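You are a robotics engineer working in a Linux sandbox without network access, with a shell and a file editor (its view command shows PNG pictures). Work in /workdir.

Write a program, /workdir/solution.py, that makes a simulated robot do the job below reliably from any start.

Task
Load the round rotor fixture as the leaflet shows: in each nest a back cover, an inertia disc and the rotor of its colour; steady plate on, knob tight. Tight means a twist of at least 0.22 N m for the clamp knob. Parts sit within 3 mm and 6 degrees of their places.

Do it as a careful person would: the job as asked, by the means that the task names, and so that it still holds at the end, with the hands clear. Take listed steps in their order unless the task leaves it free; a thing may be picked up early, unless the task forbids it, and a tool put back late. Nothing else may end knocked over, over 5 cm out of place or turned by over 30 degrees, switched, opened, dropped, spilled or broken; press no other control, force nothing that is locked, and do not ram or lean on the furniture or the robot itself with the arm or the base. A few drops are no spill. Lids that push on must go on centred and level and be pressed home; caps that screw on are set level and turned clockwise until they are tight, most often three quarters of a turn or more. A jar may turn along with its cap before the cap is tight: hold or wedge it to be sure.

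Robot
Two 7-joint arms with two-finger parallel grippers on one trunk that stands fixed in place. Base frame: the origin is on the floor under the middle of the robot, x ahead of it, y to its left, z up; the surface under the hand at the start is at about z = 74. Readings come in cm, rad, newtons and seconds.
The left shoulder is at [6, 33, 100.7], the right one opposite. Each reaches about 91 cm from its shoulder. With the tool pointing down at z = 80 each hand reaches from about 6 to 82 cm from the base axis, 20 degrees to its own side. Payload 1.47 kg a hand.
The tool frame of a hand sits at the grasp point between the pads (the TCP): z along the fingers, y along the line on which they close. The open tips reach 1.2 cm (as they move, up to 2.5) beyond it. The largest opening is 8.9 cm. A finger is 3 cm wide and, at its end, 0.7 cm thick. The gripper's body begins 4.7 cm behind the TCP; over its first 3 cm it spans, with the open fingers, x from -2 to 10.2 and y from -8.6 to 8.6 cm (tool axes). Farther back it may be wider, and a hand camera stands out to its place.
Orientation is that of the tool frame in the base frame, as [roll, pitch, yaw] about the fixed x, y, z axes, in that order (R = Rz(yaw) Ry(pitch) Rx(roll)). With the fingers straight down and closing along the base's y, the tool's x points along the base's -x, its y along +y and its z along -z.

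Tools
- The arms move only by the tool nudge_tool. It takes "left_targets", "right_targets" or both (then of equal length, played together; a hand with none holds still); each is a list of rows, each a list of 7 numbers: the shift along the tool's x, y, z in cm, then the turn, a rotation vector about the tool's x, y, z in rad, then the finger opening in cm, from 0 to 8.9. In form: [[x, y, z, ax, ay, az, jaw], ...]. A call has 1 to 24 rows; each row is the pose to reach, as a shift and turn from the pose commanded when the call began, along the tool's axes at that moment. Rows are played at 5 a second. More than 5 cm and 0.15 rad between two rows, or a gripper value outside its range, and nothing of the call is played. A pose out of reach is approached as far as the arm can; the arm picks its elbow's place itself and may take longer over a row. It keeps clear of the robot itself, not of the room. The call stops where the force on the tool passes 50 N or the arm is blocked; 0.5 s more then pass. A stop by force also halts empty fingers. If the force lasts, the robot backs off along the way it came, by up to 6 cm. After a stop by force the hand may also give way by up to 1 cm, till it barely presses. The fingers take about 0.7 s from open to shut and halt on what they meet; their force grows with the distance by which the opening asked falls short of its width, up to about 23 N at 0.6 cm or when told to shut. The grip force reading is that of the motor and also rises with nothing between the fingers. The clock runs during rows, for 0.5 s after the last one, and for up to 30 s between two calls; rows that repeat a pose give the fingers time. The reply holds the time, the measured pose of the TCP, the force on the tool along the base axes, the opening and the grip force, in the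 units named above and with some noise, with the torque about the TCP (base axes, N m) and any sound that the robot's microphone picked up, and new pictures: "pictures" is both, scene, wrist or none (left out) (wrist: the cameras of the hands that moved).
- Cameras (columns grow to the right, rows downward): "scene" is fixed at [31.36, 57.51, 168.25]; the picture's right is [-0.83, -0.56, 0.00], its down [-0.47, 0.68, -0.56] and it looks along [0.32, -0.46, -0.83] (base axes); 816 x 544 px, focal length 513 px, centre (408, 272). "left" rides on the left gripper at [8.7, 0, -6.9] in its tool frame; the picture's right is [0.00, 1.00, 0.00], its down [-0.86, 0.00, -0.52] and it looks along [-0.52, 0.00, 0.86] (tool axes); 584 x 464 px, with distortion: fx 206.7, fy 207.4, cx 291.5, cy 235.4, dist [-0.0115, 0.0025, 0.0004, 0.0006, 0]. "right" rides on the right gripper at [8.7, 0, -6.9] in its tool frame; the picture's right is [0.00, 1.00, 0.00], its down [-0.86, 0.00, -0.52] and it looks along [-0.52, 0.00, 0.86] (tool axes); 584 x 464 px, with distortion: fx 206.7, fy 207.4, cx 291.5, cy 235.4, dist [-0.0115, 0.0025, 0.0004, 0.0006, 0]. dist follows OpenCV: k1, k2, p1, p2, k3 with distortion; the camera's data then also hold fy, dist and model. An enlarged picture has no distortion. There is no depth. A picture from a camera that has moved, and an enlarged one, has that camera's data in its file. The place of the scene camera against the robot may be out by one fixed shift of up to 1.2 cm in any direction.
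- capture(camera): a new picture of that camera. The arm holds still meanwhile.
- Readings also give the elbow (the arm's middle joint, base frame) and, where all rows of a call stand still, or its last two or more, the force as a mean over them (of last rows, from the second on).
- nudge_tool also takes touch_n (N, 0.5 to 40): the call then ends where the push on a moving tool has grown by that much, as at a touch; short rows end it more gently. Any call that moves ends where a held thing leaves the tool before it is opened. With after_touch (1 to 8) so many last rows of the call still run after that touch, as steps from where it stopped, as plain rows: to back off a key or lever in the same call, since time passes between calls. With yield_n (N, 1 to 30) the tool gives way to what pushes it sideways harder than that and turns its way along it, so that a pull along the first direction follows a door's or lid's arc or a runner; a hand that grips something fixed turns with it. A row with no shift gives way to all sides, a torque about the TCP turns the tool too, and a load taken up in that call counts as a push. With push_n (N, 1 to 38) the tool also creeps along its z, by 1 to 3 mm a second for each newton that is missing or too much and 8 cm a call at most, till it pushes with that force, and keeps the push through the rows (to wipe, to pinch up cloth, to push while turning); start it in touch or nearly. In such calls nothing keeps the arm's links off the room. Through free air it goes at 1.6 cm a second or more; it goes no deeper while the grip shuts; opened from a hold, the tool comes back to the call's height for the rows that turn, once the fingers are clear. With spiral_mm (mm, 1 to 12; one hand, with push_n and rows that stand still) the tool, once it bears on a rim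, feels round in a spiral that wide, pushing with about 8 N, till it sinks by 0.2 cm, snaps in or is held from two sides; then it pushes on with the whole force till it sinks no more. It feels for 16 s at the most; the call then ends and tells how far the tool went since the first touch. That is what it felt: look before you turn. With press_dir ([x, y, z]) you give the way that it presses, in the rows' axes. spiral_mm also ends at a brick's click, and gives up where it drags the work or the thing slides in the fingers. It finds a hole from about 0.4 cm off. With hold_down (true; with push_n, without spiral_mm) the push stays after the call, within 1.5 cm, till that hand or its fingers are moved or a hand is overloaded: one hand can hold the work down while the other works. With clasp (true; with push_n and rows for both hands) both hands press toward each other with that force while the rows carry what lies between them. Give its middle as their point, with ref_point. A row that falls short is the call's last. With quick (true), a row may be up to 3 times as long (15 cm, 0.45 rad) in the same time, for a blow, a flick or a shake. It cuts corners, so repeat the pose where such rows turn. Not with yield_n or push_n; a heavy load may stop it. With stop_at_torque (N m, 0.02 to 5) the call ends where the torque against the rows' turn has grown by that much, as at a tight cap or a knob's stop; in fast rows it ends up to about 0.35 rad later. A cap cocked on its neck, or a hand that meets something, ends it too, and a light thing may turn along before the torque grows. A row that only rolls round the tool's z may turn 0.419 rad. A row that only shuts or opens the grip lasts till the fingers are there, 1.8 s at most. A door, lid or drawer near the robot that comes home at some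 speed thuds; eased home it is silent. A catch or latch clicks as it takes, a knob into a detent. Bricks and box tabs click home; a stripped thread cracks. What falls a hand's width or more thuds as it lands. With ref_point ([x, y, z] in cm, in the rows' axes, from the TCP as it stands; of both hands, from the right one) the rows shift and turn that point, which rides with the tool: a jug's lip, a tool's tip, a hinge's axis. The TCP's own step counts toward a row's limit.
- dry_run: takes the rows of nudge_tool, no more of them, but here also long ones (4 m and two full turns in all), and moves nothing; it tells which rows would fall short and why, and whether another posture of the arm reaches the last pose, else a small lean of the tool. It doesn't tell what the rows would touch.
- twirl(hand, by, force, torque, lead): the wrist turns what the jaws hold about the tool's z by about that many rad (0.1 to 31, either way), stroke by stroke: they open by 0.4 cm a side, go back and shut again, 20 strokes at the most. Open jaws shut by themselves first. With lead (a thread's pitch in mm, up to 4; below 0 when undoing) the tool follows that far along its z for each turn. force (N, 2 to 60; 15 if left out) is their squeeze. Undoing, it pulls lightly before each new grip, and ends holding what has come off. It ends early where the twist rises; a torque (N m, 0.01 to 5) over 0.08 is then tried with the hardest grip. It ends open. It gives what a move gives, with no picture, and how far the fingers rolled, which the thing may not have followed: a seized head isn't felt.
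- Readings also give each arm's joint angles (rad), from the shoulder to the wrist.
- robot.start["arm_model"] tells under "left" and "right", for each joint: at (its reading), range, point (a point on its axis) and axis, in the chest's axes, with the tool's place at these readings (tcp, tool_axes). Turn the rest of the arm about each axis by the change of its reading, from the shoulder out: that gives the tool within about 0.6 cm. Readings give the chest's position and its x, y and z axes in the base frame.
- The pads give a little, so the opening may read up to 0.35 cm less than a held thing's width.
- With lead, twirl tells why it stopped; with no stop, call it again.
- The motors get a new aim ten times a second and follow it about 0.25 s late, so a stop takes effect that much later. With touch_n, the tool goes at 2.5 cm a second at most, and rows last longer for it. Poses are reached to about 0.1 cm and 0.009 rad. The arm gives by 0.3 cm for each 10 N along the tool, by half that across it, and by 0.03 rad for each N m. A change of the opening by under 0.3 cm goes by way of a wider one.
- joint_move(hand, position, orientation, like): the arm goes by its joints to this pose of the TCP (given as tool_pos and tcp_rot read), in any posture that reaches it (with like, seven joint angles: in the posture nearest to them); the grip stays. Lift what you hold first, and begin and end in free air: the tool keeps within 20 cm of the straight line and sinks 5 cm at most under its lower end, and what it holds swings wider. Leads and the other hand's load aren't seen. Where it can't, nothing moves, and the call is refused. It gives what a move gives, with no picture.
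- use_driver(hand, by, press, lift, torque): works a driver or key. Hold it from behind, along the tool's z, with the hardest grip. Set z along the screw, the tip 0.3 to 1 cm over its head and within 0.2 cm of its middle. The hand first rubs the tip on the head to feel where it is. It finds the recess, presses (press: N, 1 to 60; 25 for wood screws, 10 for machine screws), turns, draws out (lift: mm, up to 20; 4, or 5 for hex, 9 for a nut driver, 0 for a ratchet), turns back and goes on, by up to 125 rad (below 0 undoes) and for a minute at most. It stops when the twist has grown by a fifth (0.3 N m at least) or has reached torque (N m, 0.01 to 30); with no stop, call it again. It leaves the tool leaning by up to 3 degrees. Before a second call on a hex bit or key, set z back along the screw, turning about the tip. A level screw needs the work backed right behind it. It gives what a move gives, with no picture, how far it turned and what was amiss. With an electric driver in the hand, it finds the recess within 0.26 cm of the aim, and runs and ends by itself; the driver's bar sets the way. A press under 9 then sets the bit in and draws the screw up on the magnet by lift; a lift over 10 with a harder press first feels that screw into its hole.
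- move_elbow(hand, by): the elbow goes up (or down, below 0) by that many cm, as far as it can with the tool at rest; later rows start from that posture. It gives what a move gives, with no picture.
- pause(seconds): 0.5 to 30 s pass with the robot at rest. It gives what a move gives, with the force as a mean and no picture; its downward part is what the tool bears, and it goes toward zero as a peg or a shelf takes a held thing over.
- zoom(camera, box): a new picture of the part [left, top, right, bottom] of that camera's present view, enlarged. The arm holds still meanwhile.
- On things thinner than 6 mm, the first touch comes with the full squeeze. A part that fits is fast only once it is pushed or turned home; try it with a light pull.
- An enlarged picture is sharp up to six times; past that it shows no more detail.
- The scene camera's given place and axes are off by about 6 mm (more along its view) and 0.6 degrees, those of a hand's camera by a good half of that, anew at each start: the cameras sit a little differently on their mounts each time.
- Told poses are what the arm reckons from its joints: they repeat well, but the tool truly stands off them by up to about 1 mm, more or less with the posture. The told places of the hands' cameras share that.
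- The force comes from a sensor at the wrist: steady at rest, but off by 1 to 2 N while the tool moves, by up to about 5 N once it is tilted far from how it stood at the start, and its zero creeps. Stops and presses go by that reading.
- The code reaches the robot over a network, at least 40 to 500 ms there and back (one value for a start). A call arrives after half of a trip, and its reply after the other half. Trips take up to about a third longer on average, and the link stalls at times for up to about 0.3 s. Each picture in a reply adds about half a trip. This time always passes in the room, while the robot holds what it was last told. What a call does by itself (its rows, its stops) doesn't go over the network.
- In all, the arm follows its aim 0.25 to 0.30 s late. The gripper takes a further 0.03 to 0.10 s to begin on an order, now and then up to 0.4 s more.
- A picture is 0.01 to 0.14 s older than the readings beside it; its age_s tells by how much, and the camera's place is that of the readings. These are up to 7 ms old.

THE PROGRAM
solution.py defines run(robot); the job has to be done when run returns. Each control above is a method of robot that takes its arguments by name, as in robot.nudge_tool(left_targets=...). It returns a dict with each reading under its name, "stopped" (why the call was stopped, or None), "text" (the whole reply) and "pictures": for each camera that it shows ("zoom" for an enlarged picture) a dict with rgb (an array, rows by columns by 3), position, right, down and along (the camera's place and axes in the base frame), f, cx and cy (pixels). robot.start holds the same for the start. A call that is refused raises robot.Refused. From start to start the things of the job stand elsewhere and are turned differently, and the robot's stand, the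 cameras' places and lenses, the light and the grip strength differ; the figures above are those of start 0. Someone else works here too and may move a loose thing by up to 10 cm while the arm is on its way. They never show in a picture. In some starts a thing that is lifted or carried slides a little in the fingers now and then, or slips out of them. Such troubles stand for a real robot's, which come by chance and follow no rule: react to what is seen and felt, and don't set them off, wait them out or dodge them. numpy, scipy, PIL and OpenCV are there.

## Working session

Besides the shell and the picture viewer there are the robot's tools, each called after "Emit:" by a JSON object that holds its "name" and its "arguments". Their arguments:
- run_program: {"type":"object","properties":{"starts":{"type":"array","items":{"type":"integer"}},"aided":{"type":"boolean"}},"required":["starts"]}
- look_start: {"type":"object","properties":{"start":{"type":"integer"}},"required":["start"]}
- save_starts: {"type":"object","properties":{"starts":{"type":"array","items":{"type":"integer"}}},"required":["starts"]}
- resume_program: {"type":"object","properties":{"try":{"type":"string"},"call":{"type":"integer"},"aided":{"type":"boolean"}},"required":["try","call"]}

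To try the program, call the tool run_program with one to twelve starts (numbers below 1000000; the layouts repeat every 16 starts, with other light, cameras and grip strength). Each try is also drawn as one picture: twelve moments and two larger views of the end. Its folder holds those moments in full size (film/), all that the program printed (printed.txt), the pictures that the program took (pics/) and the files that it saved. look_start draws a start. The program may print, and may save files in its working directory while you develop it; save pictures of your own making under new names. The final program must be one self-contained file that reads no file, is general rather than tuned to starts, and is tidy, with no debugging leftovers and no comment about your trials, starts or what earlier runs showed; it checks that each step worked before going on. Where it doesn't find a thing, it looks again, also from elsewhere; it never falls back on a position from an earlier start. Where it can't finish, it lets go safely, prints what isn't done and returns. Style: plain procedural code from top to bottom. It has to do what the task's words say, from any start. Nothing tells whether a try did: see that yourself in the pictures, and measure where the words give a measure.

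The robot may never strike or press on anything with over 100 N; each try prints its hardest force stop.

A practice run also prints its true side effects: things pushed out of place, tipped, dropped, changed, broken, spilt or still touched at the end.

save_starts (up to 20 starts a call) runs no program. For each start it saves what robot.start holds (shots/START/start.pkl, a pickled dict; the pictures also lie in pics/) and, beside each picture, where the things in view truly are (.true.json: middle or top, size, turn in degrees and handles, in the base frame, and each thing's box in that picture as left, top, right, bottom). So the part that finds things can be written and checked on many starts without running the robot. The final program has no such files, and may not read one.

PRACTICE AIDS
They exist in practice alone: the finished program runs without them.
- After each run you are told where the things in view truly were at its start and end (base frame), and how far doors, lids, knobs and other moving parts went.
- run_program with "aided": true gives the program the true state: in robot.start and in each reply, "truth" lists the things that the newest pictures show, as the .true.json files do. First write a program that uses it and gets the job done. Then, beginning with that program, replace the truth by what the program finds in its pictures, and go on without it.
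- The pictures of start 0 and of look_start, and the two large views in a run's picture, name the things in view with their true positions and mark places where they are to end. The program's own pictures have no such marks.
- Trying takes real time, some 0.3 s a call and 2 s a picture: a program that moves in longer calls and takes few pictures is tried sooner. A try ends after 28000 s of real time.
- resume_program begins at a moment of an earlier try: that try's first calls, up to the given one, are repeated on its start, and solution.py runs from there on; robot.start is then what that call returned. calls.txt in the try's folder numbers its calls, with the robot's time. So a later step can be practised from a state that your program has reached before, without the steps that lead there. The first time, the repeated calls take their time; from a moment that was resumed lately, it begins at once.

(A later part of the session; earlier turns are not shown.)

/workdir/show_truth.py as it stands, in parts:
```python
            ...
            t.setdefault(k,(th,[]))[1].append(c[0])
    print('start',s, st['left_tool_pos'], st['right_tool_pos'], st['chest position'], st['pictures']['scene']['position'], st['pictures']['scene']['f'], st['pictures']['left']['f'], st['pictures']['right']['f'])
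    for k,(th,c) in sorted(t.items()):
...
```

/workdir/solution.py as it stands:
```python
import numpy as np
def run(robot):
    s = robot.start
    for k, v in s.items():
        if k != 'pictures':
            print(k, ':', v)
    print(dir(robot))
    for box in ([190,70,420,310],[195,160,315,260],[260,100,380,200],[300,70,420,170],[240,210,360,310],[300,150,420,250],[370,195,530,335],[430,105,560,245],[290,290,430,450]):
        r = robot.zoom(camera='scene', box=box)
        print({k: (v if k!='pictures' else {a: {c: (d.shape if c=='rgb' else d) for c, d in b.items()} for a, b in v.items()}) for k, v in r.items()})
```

View /tmp/sheet0.png

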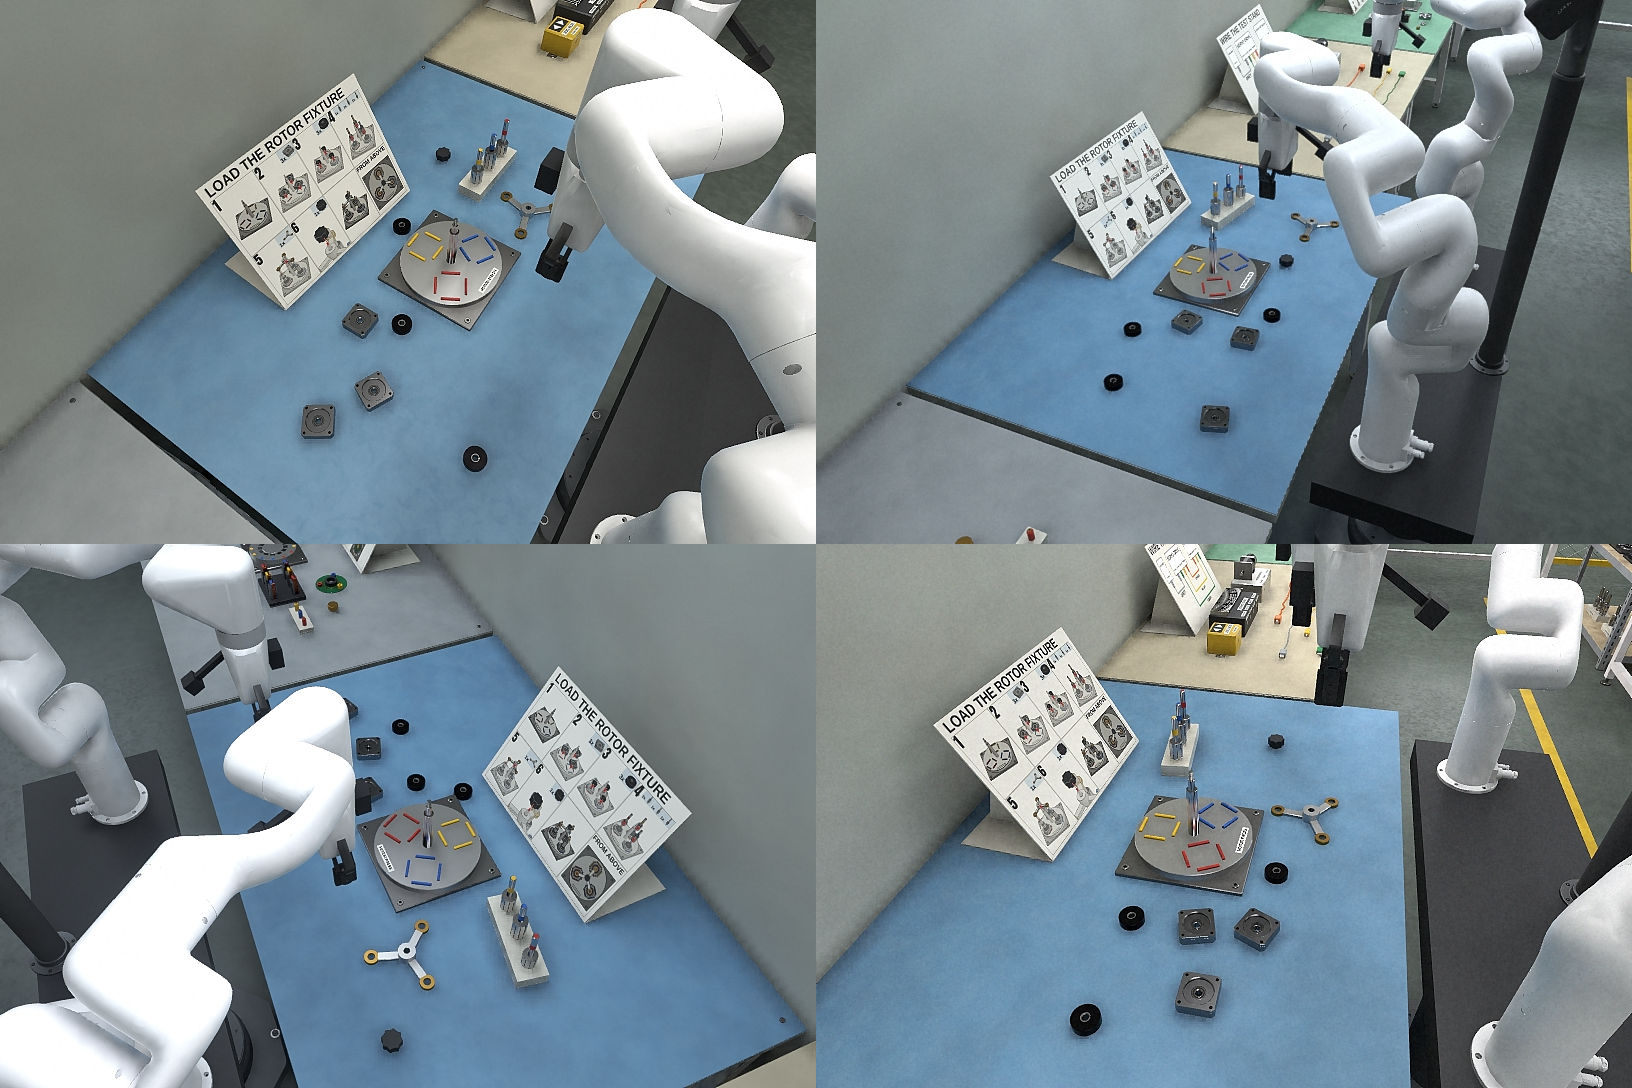

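View /tmp/sheet1.png

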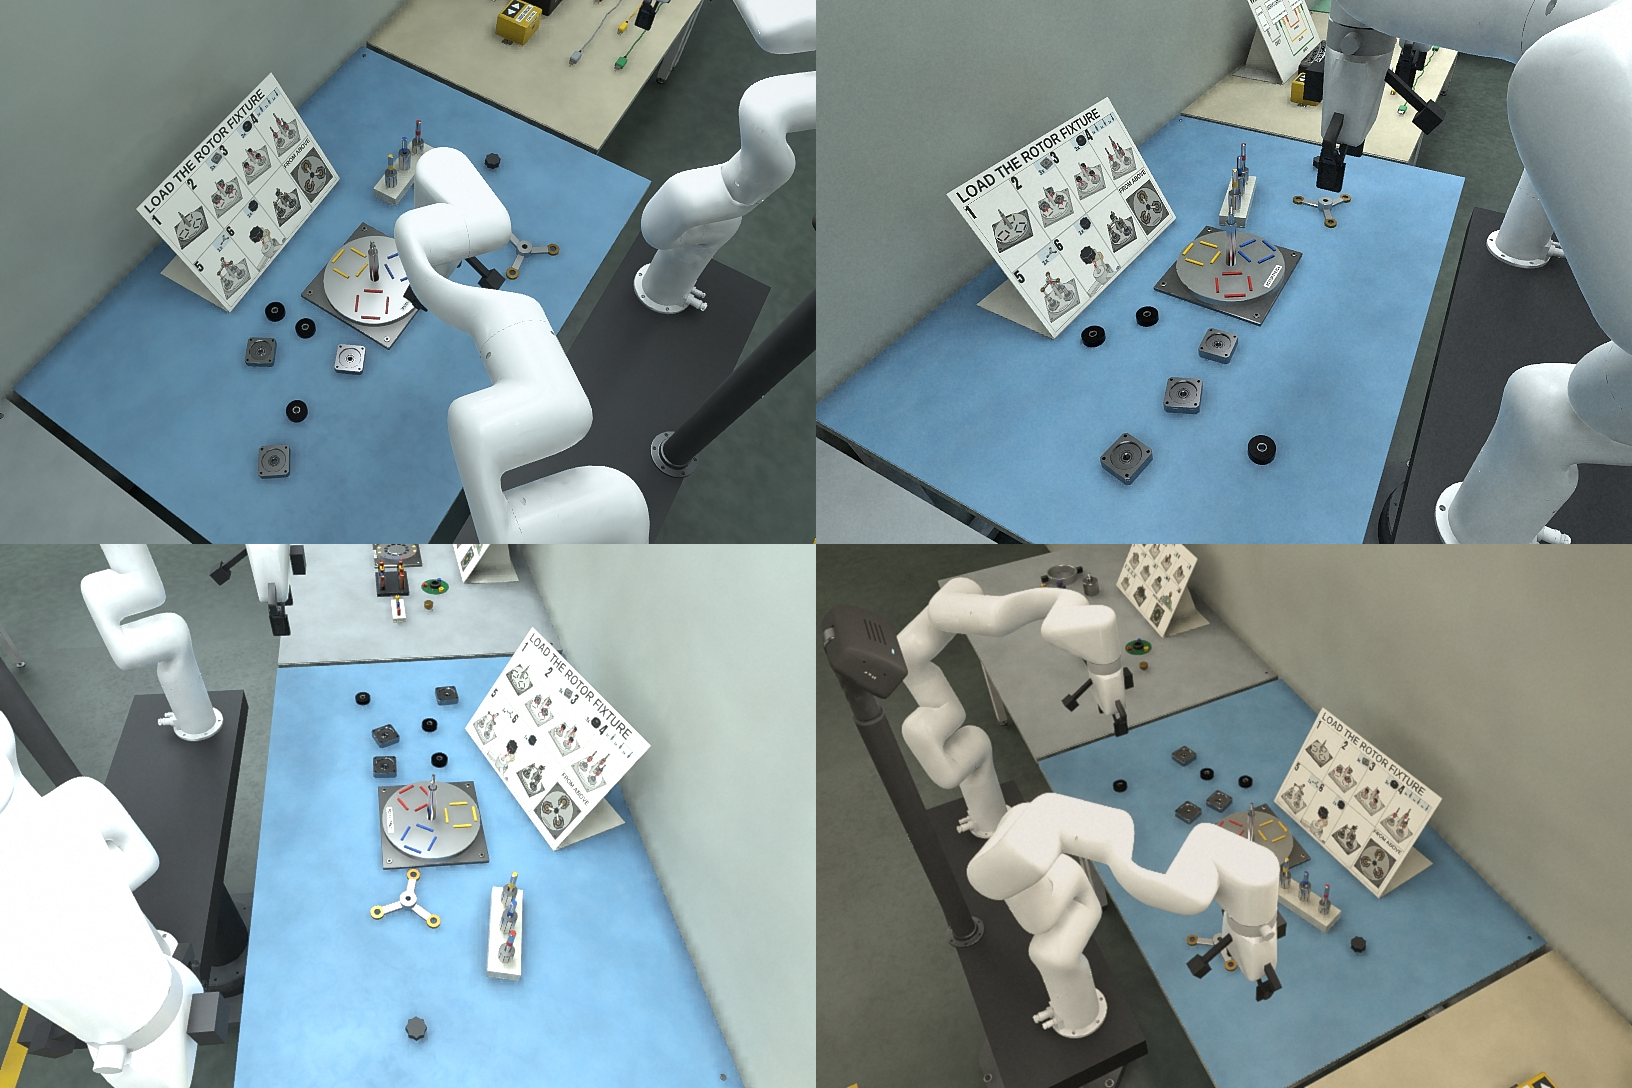

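View /tmp/sheet2.png

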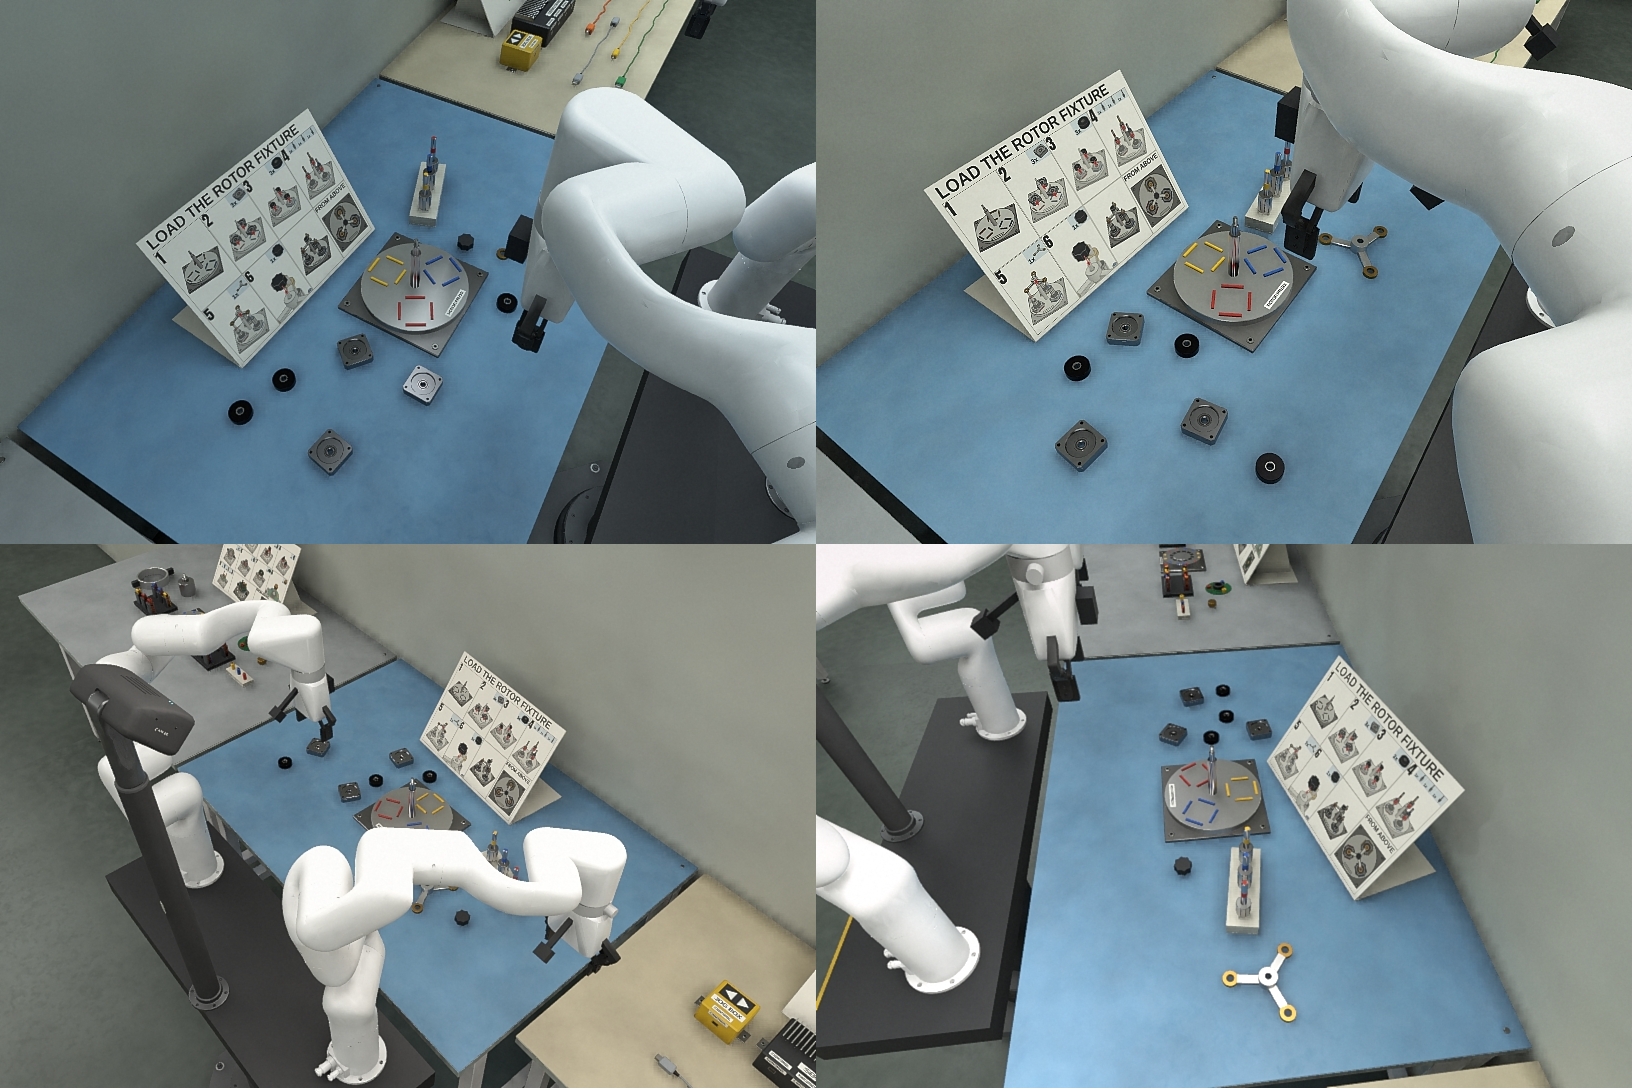

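View /tmp/sheet3.png

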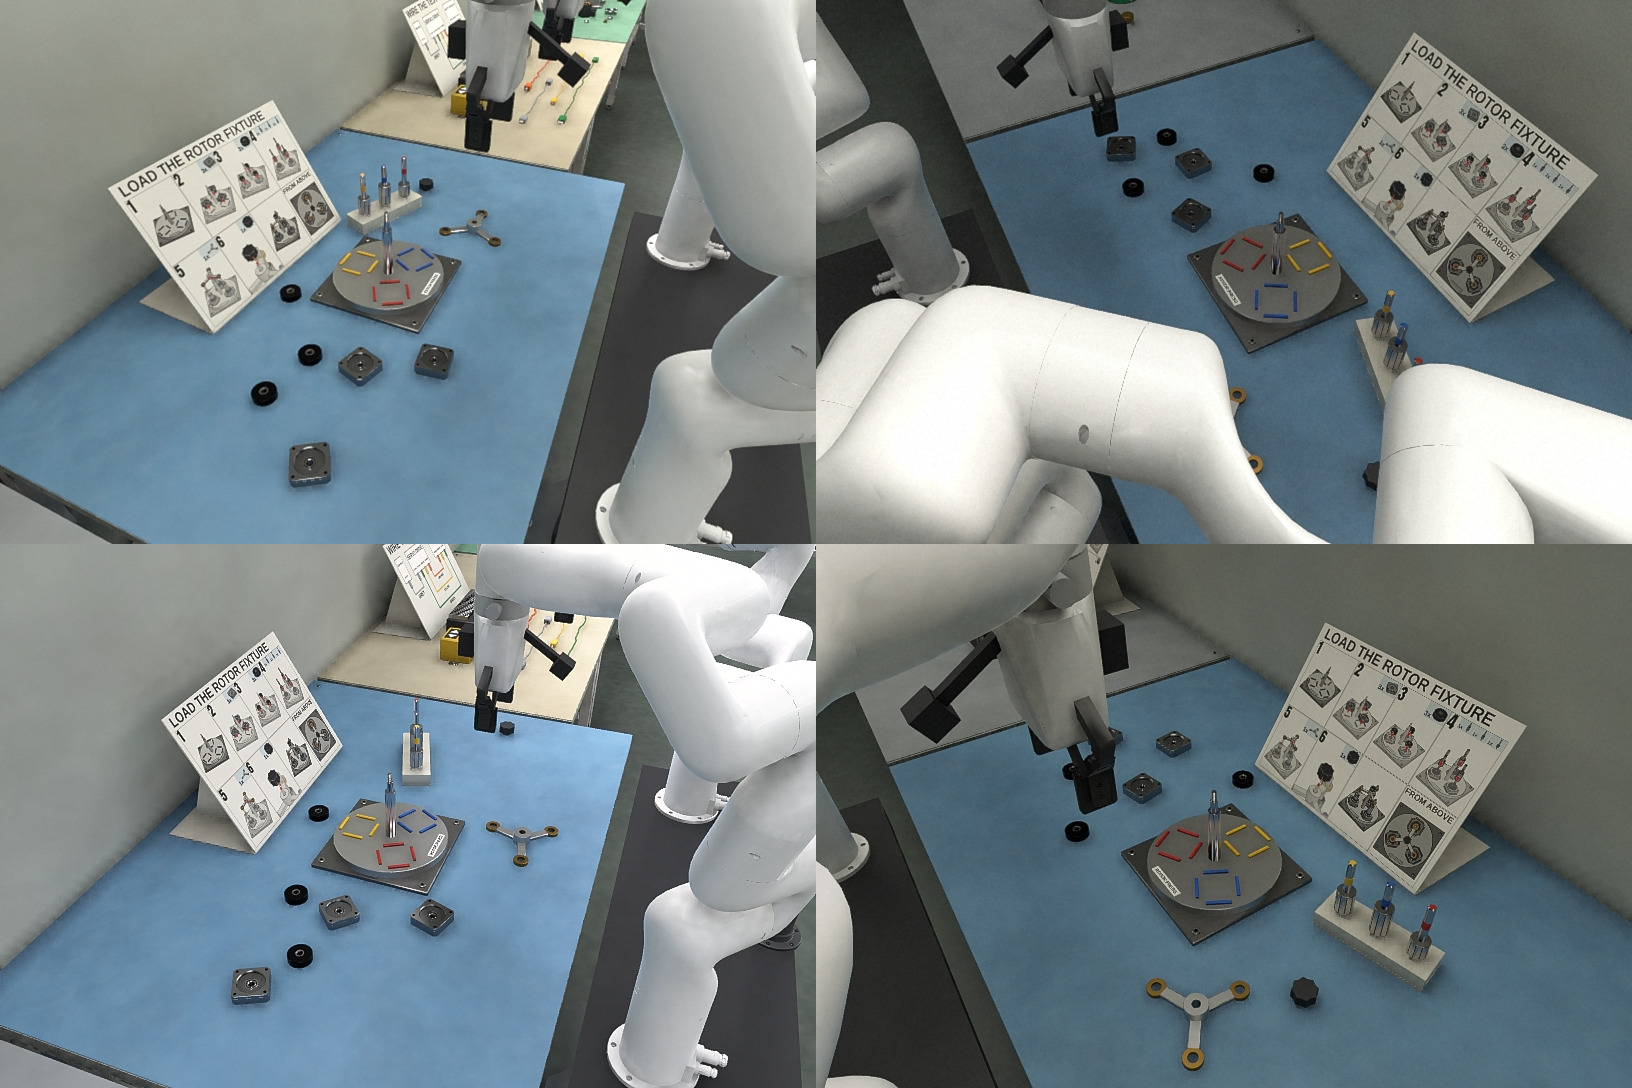

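```bash
mkdir -p /workdir/dev && cd /workdir && cat > dev/lib0.py <<'EOF'
import numpy as np, pickle
from scipy.spatial.transform import Rotation as Rot
S = {}
def rz(a):
    return Rot.from_rotvec([0,0,a]).as_matrix()
def down(az):
    """tool pointing down, its +x (camera side) toward azimuth az"""
    c, s = np.cos(az), np.sin(az)
    return np.array([[c, s, 0],[s, -c, 0],[0,0,-1.0]])
def upd(r):
    for k,v in r.items():
        if k not in ('pictures',): S[k]=v
    return r
def pose(h):
    return np.array(S[h+'_tool_pos'],float), Rot.from_euler('xyz', S[h+'_tcp_rot']).as_matrix()
JAW = {'left':8.9,'right':8.9}
def go(robot,h,p,R=None,jaw=None,step=4.0,astep=0.14,spin=0,**kw):
    p=np.array(p,float)
    p0,R0=pose(h)
    if R is None: R=R0
    if jaw is not None: JAW[h]=jaw
    rv=Rot.from_matrix(R0.T@R).as_rotvec()
    if spin and np.sign(rv[2])!=spin:
        a=np.linalg.norm(rv); rv=rv/a*(a-2*np.pi)
    d=R0.T@(p-p0)
    n=max(1,int(np.ceil(max(np.linalg.norm(d)/step,np.linalg.norm(rv)/astep))))
    if n>20:
        f=20/n
        go(robot,h,p0+(p-p0)*f*0.999,R0@Rot.from_rotvec(rv*f*0.999).as_matrix(),None,step,astep,spin,**kw)
        return go(robot,h,p,R,None,step,astep,0,**kw)
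    rows=[list(d*i/n)+list(rv*i/n)+[JAW[h]] for i in range(1,n+1)]
    rows=[[float(x) for x in r] for r in rows]
    r=upd(robot.nudge_tool(**{h+'_targets':rows},**kw))
    if r['stopped']: print('STOP',r['stopped'])
    return r
def rep(h,tag=''):
    p,R=pose(h)
    print(tag,h,'t',S['time'],p,'az %.1f'%np.degrees(np.arctan2(R[1,0],R[0,0])),'z',R[:,2].round(4),'q',S[h+'_joint angles'],'F',S[h+'_ft_force'],'gap',S[h+'_finger_gap'],S[h+'_finger_force'])
def proj(pic,P):
    d=np.array(P,float)-pic['position']
    z=d@pic['along']
    return pic['cx']+pic['f']*(d@pic['right'])/z, pic['cy']+pic.get('fy',pic['f'])*(d@pic['down'])/z, z
def zoom_at(robot,cam,pic,P,half):
    u,v,z=proj(pic,P)
    H,W=pic['rgb'].shape[:2]
    hw=max(half*pic['f']/z,W/12); hh=hw*H/W
    u=min(max(u,hw),W-hw); v=min(max(v,hh),H-hh)
    return robot.zoom(camera=cam,box=[int(u-hw),int(v-hh),int(u+hw),int(v+hh)])['pictures']['zoom']
def cap(robot,cam):
    return robot.capture(camera=cam)['pictures'][cam]
EOF
cat dev/lib0.py - > solution.py <<'EOF'
def run(robot):
    upd(robot.start)
    r=go(robot,'right',[40,-40,112],down(np.pi)); rep('right'); print(r['text'])
    r=go(robot,'left',[62,5,104],down(np.pi)); rep('left')
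    # tilt to see the leaflet
    R=Rot.from_rotvec([0,-0.7,0]).as_matrix()@down(np.pi)
    r=go(robot,'left',[66,3,103],R); rep('left')
    pic=cap(robot,'left')
    for y in (14,5,-4,-13):
        for (x,z) in ((88,88),(84,80)):
            zoom_at(robot,'left',pic,[x,y+2,z],7)
    r=go(robot,'left',[55,2,102],down(np.pi)); rep('left')
    pic=cap(robot,'left')
    zoom_at(robot,'left',pic,[56,2,77],15)
    r=go(robot,'left',[50,25,100],down(np.pi)); rep('left')
    r=go(robot,'right',[48,-21,84],down(np.pi)); rep('right')
    pic=cap(robot,'right')
    zoom_at(robot,'right',pic,[50.9,-20.8,75],10)
    zoom_at(robot,'right',pic,[65,-28,81],10)
EOF
```

```text
(no output)
```

Emit:
{"name": "run_program", "arguments": {"starts": [0]}}

```text
start 0: the program ran to its end; ended at 18 s after 20 calls; force stops 0; side effects: none; picture: runs/003_start0/film.png
truly, at the start (base frame, cm): small back cover middle [66.7, 22.5, 74.9], turned -89.0 degrees; small inertia disc middle [73.4, -2.6, 74.7], turned -49.0 degrees; red banded short rotor middle [64.9, -34.3, 80.8], turned -92.0 degrees; small back cover middle [55.7, 33.1, 74.9], turned -116.0 degrees; small inertia disc middle [59.3, 18.4, 74.7], turned -73.0 degrees; yellow banded short rotor middle [65.3, -22.3, 80.8], turned -92.0 degrees; small back cover middle [60.7, 43.3, 74.9], turned -56.0 degrees; small inertia disc middle [33.9, 33.3, 74.7], turned 99.0 degrees; blue banded short rotor middle [65.1, -28.3, 80.8], turned -92.0 degrees; steady plate middle [50.9, -20.8, 75.1], turned 14.0 degrees; clamp knob middle [77.3, -27.2, 75.2], turned -112.0 degrees
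truly, at the end (base frame, cm): small back cover middle [66.7, 22.5, 74.9], turned -89.0 degrees; small inertia disc middle [73.4, -2.6, 74.7], turned -49.0 degrees; red banded short rotor middle [64.9, -34.3, 80.8], turned -92.0 degrees; small back cover middle [55.7, 33.1, 74.9], turned -116.0 degrees; small inertia disc middle [59.3, 18.4, 74.7], turned -73.0 degrees; yellow banded short rotor middle [65.3, -22.3, 80.8], turned -92.0 degrees; small back cover middle [60.7, 43.3, 74.9], turned -56.0 degrees; small inertia disc middle [33.9, 33.3, 74.7], turned 99.0 degrees; blue banded short rotor middle [65.1, -28.3, 80.8], turned -92.0 degrees; steady plate middle [50.9, -20.8, 75.1], turned 14.0 degrees; clamp knob middle [77.3, -27.2, 75.2], turned -112.0 degrees; short rotor holder middle [65.1, -28.3, 75.4], turned -92.0 degrees
 right t 2.0 [ 39.96 -39.99 111.95] az -179.9 z [-0.002   0.0036 -1.    ] q [1.066, -0.763, -0.787, 1.977, -0.515, 1.733, -2.796] F [0.2, -0.1, 0.1] gap 8.88 0.0
time: 2.0
left_tool_pos: [35.84, 15.68, 116.46]
left_tcp_rot: [-3.14, 0.0, 3.14]
left_ft_force: [-0.2, 0.1, 0.0]
left_wrist_torque: [-0.02, -0.04, 0.0]
left_finger_gap: 8.88
left_finger_force: 0.1
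left_joint angles: [1.19, -0.459, -0.463, 1.852, -0.199, 1.702, -2.402]
left_elbow: [4.88, 42.01, 129.1]
right_tool_pos: [39.96, -39.99, 111.95]
right_tcp_rot: [3.138, -0.002, -3.14]
right_ft_force: [0.2, -0.1, 0.1]
right_wrist_torque: [0.01, 0.02, 0.0]
right_finger_gap: 8.88
right_finger_force: 0.0
right_joint angles: [1.066, -0.763, -0.787, 1.977, -0.515, 1.733, -2.796]
right_elbow: [0.78, -50.19, 124.49]
right joints allow a turn about the tool's z of: [6.283, -1.047]
chest position: [0.01, 0.01, 100.71]
chest axes: [[1.0, 0.0, 0.0], [0.0, 1.0, -0.0001], [0.0, 0.0001, 1.0]]
 left t 5.1 [ 62.03   4.95 104.03] az 179.9 z [-0.     -0.0016 -1.    ] q [0.805, 0.646, -0.606, 1.018, 0.353, 1.567, -2.845] F [-0.1, -0.2, 0.1] gap 8.88 0.0
 left t 6.9 [ 65.88   2.98 103.12] az -179.9 z [ 0.6465 -0.0026 -0.7629] q [1.358, 0.419, -0.946, 1.794, -0.033, 0.471, -2.552] F [-0.4, 1.1, 1.1] gap 8.88 0.1
 left t 11.5 [ 55.13   2.07 101.92] az 179.9 z [-0.002   0.0056 -1.    ] q [1.117, 0.457, -0.738, 1.405, 0.304, 1.4, -2.766] F [0.1, -0.3, -0.1] gap 8.88 0.1
 left t 14.5 [49.92 24.87 99.93] az -179.8 z [ 2.e-03 -4.e-04 -1.e+00] q [1.124, -0.157, -0.888, 2.053, -0.133, 1.19, -2.848] F [-0.3, 0.1, 0.1] gap 8.88 0.0
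 right t 17.0 [ 48.02 -21.01  84.03] az -179.9 z [-0.005  -0.0016 -1.    ] q [2.147, -0.323, -1.85, 2.314, -0.443, 0.791, -2.536] F [0.3, 0.0, 0.1] gap 8.88 0.0
```

```bash
cd /workdir && cat > dev/sheet.py <<'EOF'
#!/usr/bin/env python3
import sys
from PIL import Image, ImageDraw
import os
out=sys.argv[1]; cols=int(sys.argv[2]); sc=float(sys.argv[3]); fs=sys.argv[4:]
ims=[Image.open(f).convert('RGB') for f in fs]
ims=[i.resize((int(i.width*sc),int(i.height*sc)),Image.LANCZOS) for i in ims]
w=max(i.width for i in ims); h=max(i.height for i in ims)
W=Image.new('RGB',(w*cols,h*((len(ims)+cols-1)//cols)))
for k,(i,f) in enumerate(zip(ims,fs)):
    ImageDraw.Draw(i).text((2,2),os.path.basename(f),fill=(255,0,255))
    W.paste(i,((k%cols)*w,(k//cols)*h))
W.save(out)
EOF
ls runs/003_start0/pics/*.png; python3 - <<'EOF'
from PIL import Image
import glob
fs=sorted(glob.glob('/workdir/runs/003_start0/pics/*zoom.png'))[:8]
ims=[Image.open(f).rotate(180) for f in fs]
print(ims[0].size)
w,h=ims[0].size
W=Image.new('RGB',(w*4,h*2))
for k,i in enumerate(ims): W.paste(i,((k//2)*w,(k%2)*h))
W.save('/tmp/a.png')
EOF
```

```text
runs/003_start0/pics/000_left.png
runs/003_start0/pics/000_right.png
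runs/003_start0/pics/000_scene.png
runs/003_start0/pics/005_left.png
runs/003_start0/pics/006_zoom.png
runs/003_start0/pics/007_zoom.png
runs/003_start0/pics/008_zoom.png
runs/003_start0/pics/009_zoom.png
runs/003_start0/pics/010_zoom.png
runs/003_start0/pics/011_zoom.png
runs/003_start0/pics/012_zoom.png
runs/003_start0/pics/013_zoom.png
runs/003_start0/pics/016_left.png
runs/003_start0/pics/017_zoom.png
runs/003_start0/pics/021_right.png
runs/003_start0/pics/022_zoom.png
runs/003_start0/pics/023_zoom.png
(584, 462)
```

View /tmp/a.png

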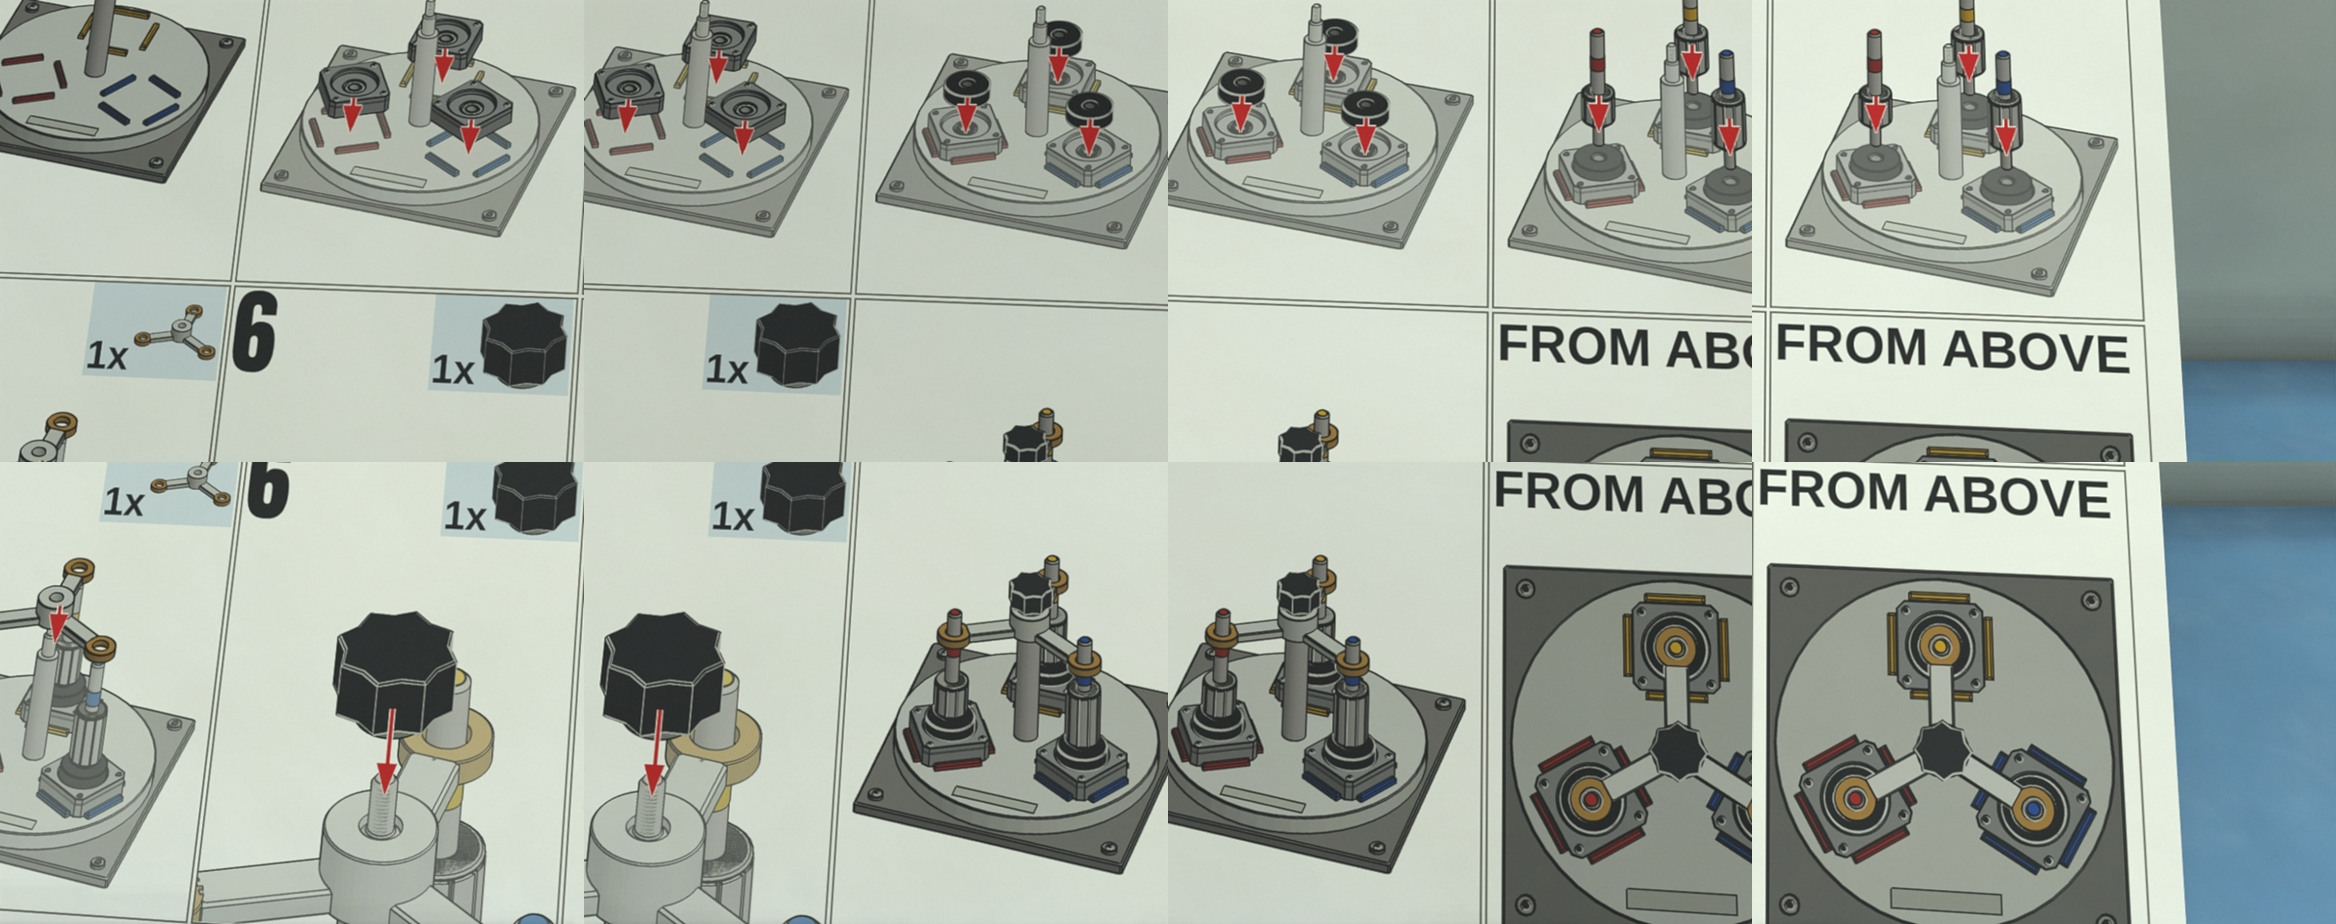

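```bash
cd /workdir/runs/003_start0/pics && python3 ../../../dev/sheet.py /tmp/a.png 3 1 016_left.png 017_zoom.png 021_right.png 022_zoom.png 023_zoom.png 005_left.png; cat 017_zoom.json 016_left.json
```

```text
{"position": [46.36, 2.08, 108.73], "right": [0.0017, 1.0, 0.0057], "down": [0.856, -0.0044, 0.5169], "along": [0.5169, 0.004, -0.856], "f": 621.1, "cx": 298.4, "cy": 390.7, "age_s": 0.1}{"position": [46.33, 2.05, 108.8], "right": [0.0014, 1.0, 0.0056], "down": [0.8559, -0.004, 0.5171], "along": [0.5171, 0.0041, -0.8559], "f": 206.7, "cx": 291.5, "cy": 235.4, "fy": 207.4, "dist": [-0.0115, 0.0025, 0.0004, 0.0006, 0], "model": "radial", "age_s": 0.1}
```

View /tmp/a.png

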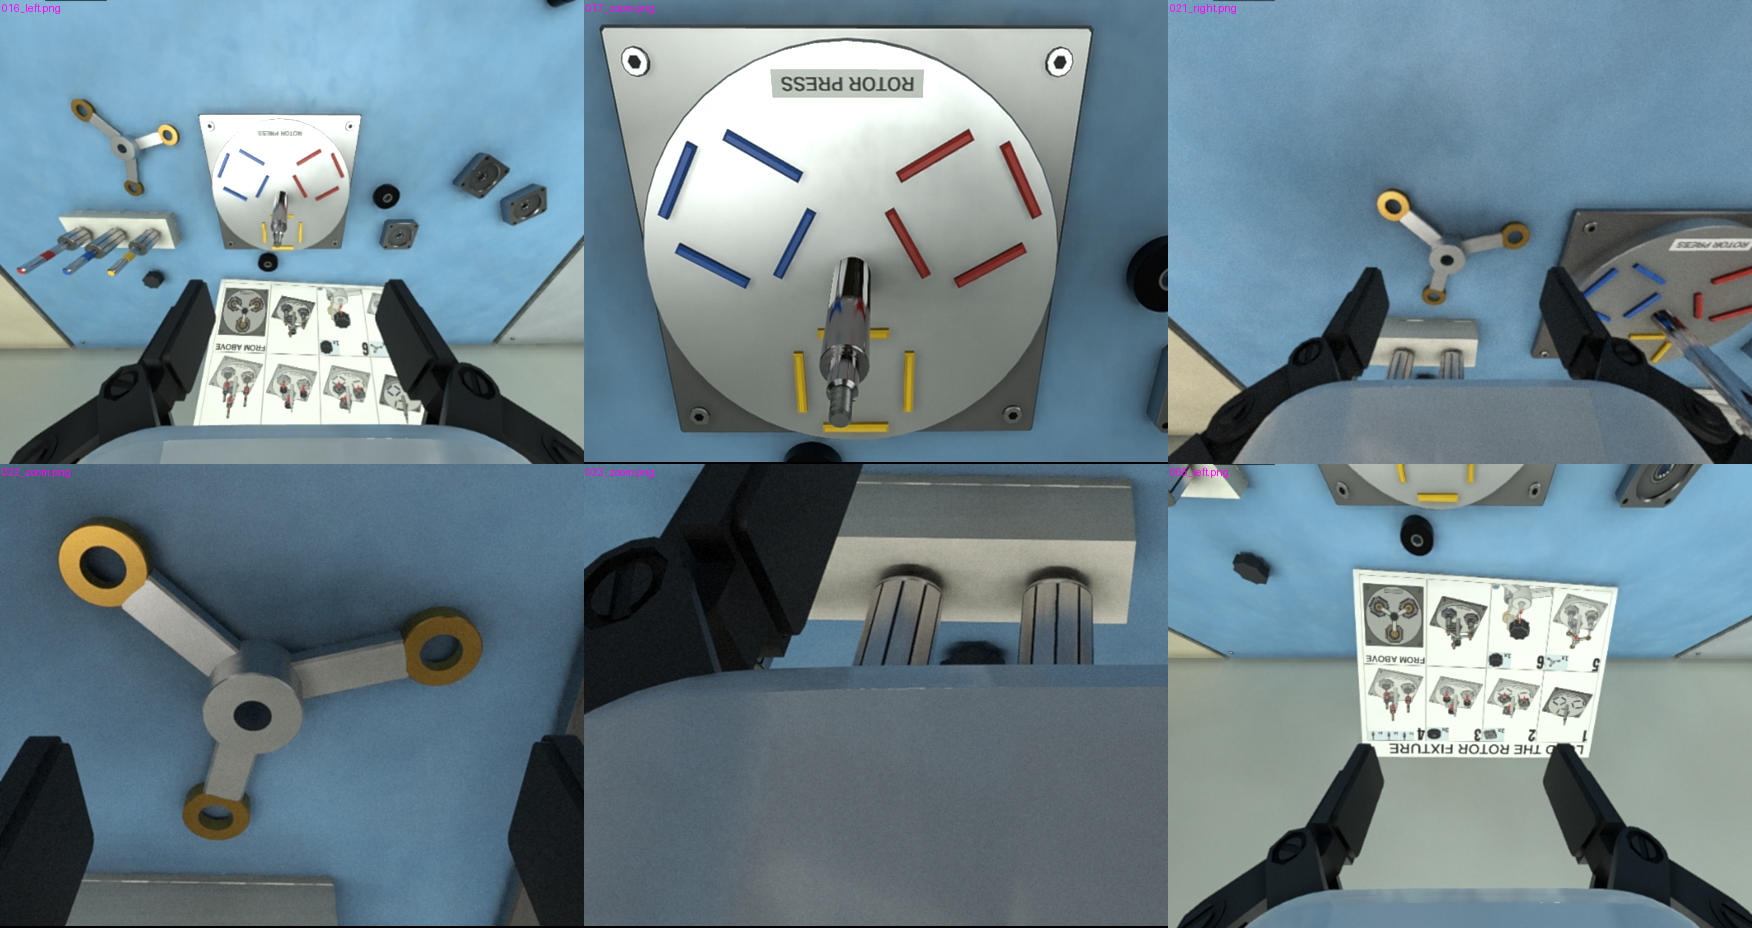

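```bash
cd /workdir && cat >> dev/lib0.py <<'EOF'
CAMP=np.array([8.7,0,-6.9])
def settle(robot,h):
    return upd(robot.pause(seconds=0.6))
def tilted(az,t):
    """t>0 : fingers swing away from the camera side (camera looks more level)"""
    return down(az)@Rot.from_rotvec([0,-t,0]).as_matrix()
def azof(R):
    return np.arctan2(R[1,0],R[0,0])
AZ={'left':np.pi,'right':np.pi}
def goaz(robot,h,p,az,t=0,jaw=None,**kw):
    a0=AZ[h]
    while abs(az-a0)>2.5:
        a0+=np.sign(az-a0)*2.0
        go(robot,h,pose(h)[0],down(a0))
    AZ[h]=az
    return go(robot,h,p,tilted(az,t),jaw,**kw)
LOG=[]
def view(robot,h,P,az,dist,ang,half,t=0,tag=''):
    """camera at dist from P, ang from vertical, on side az"""
    P=np.array(P,float)
    R=tilted(az,t)
    C=P+dist*np.array([np.sin(ang)*np.cos(az),np.sin(ang)*np.sin(az),np.cos(ang)])
    goaz(robot,h,C-R@CAMP,az,t); settle(robot,h); rep(h,tag)
    p,R=pose(h)
    pic=dict(position=p+R@CAMP,right=R@[0,1,0],down=R@[-0.856,0,-0.517],along=R@[-0.517,0,0.856],f=206.7,cx=291.5,cy=235.4,rgb=np.zeros((464,584)))
    z=zoom_at(robot,h,pic,P,half)
    LOG.append(dict(tag=tag,h=h,p=p,R=R,pic=z,q=S[h+'_joint angles']))
    return z
def dump():
    pickle.dump(LOG,open('log.pkl','wb'))
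EOF
cat dev/lib0.py - > solution.py <<'EOF'
def run(robot):
    upd(robot.start)
    D=np.radians
    go(robot,'right',[40,-45,112],down(np.pi))
    F=[57,3,76.5]
    for az,dist,ang,t in ((180,30,5,0),(120,28,10,0),(60,30,5,0),(0,30,5,0),(-60,28,10,0),(-120,30,5,0),(-120,38,35,0),(120,36,35,0),(180,36,35,0),(180,40,55,15)):
        view(robot,'left',F,D(az),dist,D(ang),16,D(t),'fix')
    goaz(robot,'left',[45,25,105],D(180))
    for az,dist,ang in ((180,14,0),(180,18,35),(90,14,0),(90,18,35),(0,18,35)):
        view(robot,'left',[55.7,33.1,75],D(az),dist,D(ang),4.5,0,'cover')
    goaz(robot,'left',[40,33,90],D(0))
    for az,dist,ang in ((0,14,0),(0,18,35),(90,14,0),(90,18,35),(180,18,35)):
        view(robot,'left',[33.9,33.3,75],D(az),dist,D(ang),3.5,0,'disc')
    goaz(robot,'left',[40,40,110],D(180))
    for az,dist,ang,t in ((180,30,5,0),(90,30,5,0),(0,30,5,0),(-120,30,5,0)):
        view(robot,'right',F,D(az),dist,D(ang),16,D(t),'fix')
    for az,dist,ang in ((-90,22,0),(0,22,0),(90,22,0),(180,22,0),(180,18,35),(180,14,0)):
        view(robot,'right',[50.9,-20.8,75],D(az),dist,D(ang),10,0,'plate')
    goaz(robot,'right',[45,-28,100],D(180))
    view(robot,'right',[65.1,-28.3,81],D(180),24,D(75),10,D(30),'rotor')
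    view(robot,'right',[65.1,-28.3,81],D(180),28,D(40),11,D(0),'rotor')
    view(robot,'right',[65.1,-28.3,81],D(180),22,D(0),11,D(0),'rotor')
    view(robot,'right',[65.1,-28.3,81],D(90),28,D(30),11,D(0),'rotor')
    goaz(robot,'right',[70,-28,100],D(180))
    view(robot,'right',[77.3,-27.2,75.5],D(180),23,D(0),3.5,D(0),'knob')
    view(robot,'right',[77.3,-27.2,75.5],D(90),26,D(25),3.5,D(0),'knob')
    dump()
EOF
```

```text
(no output)
```

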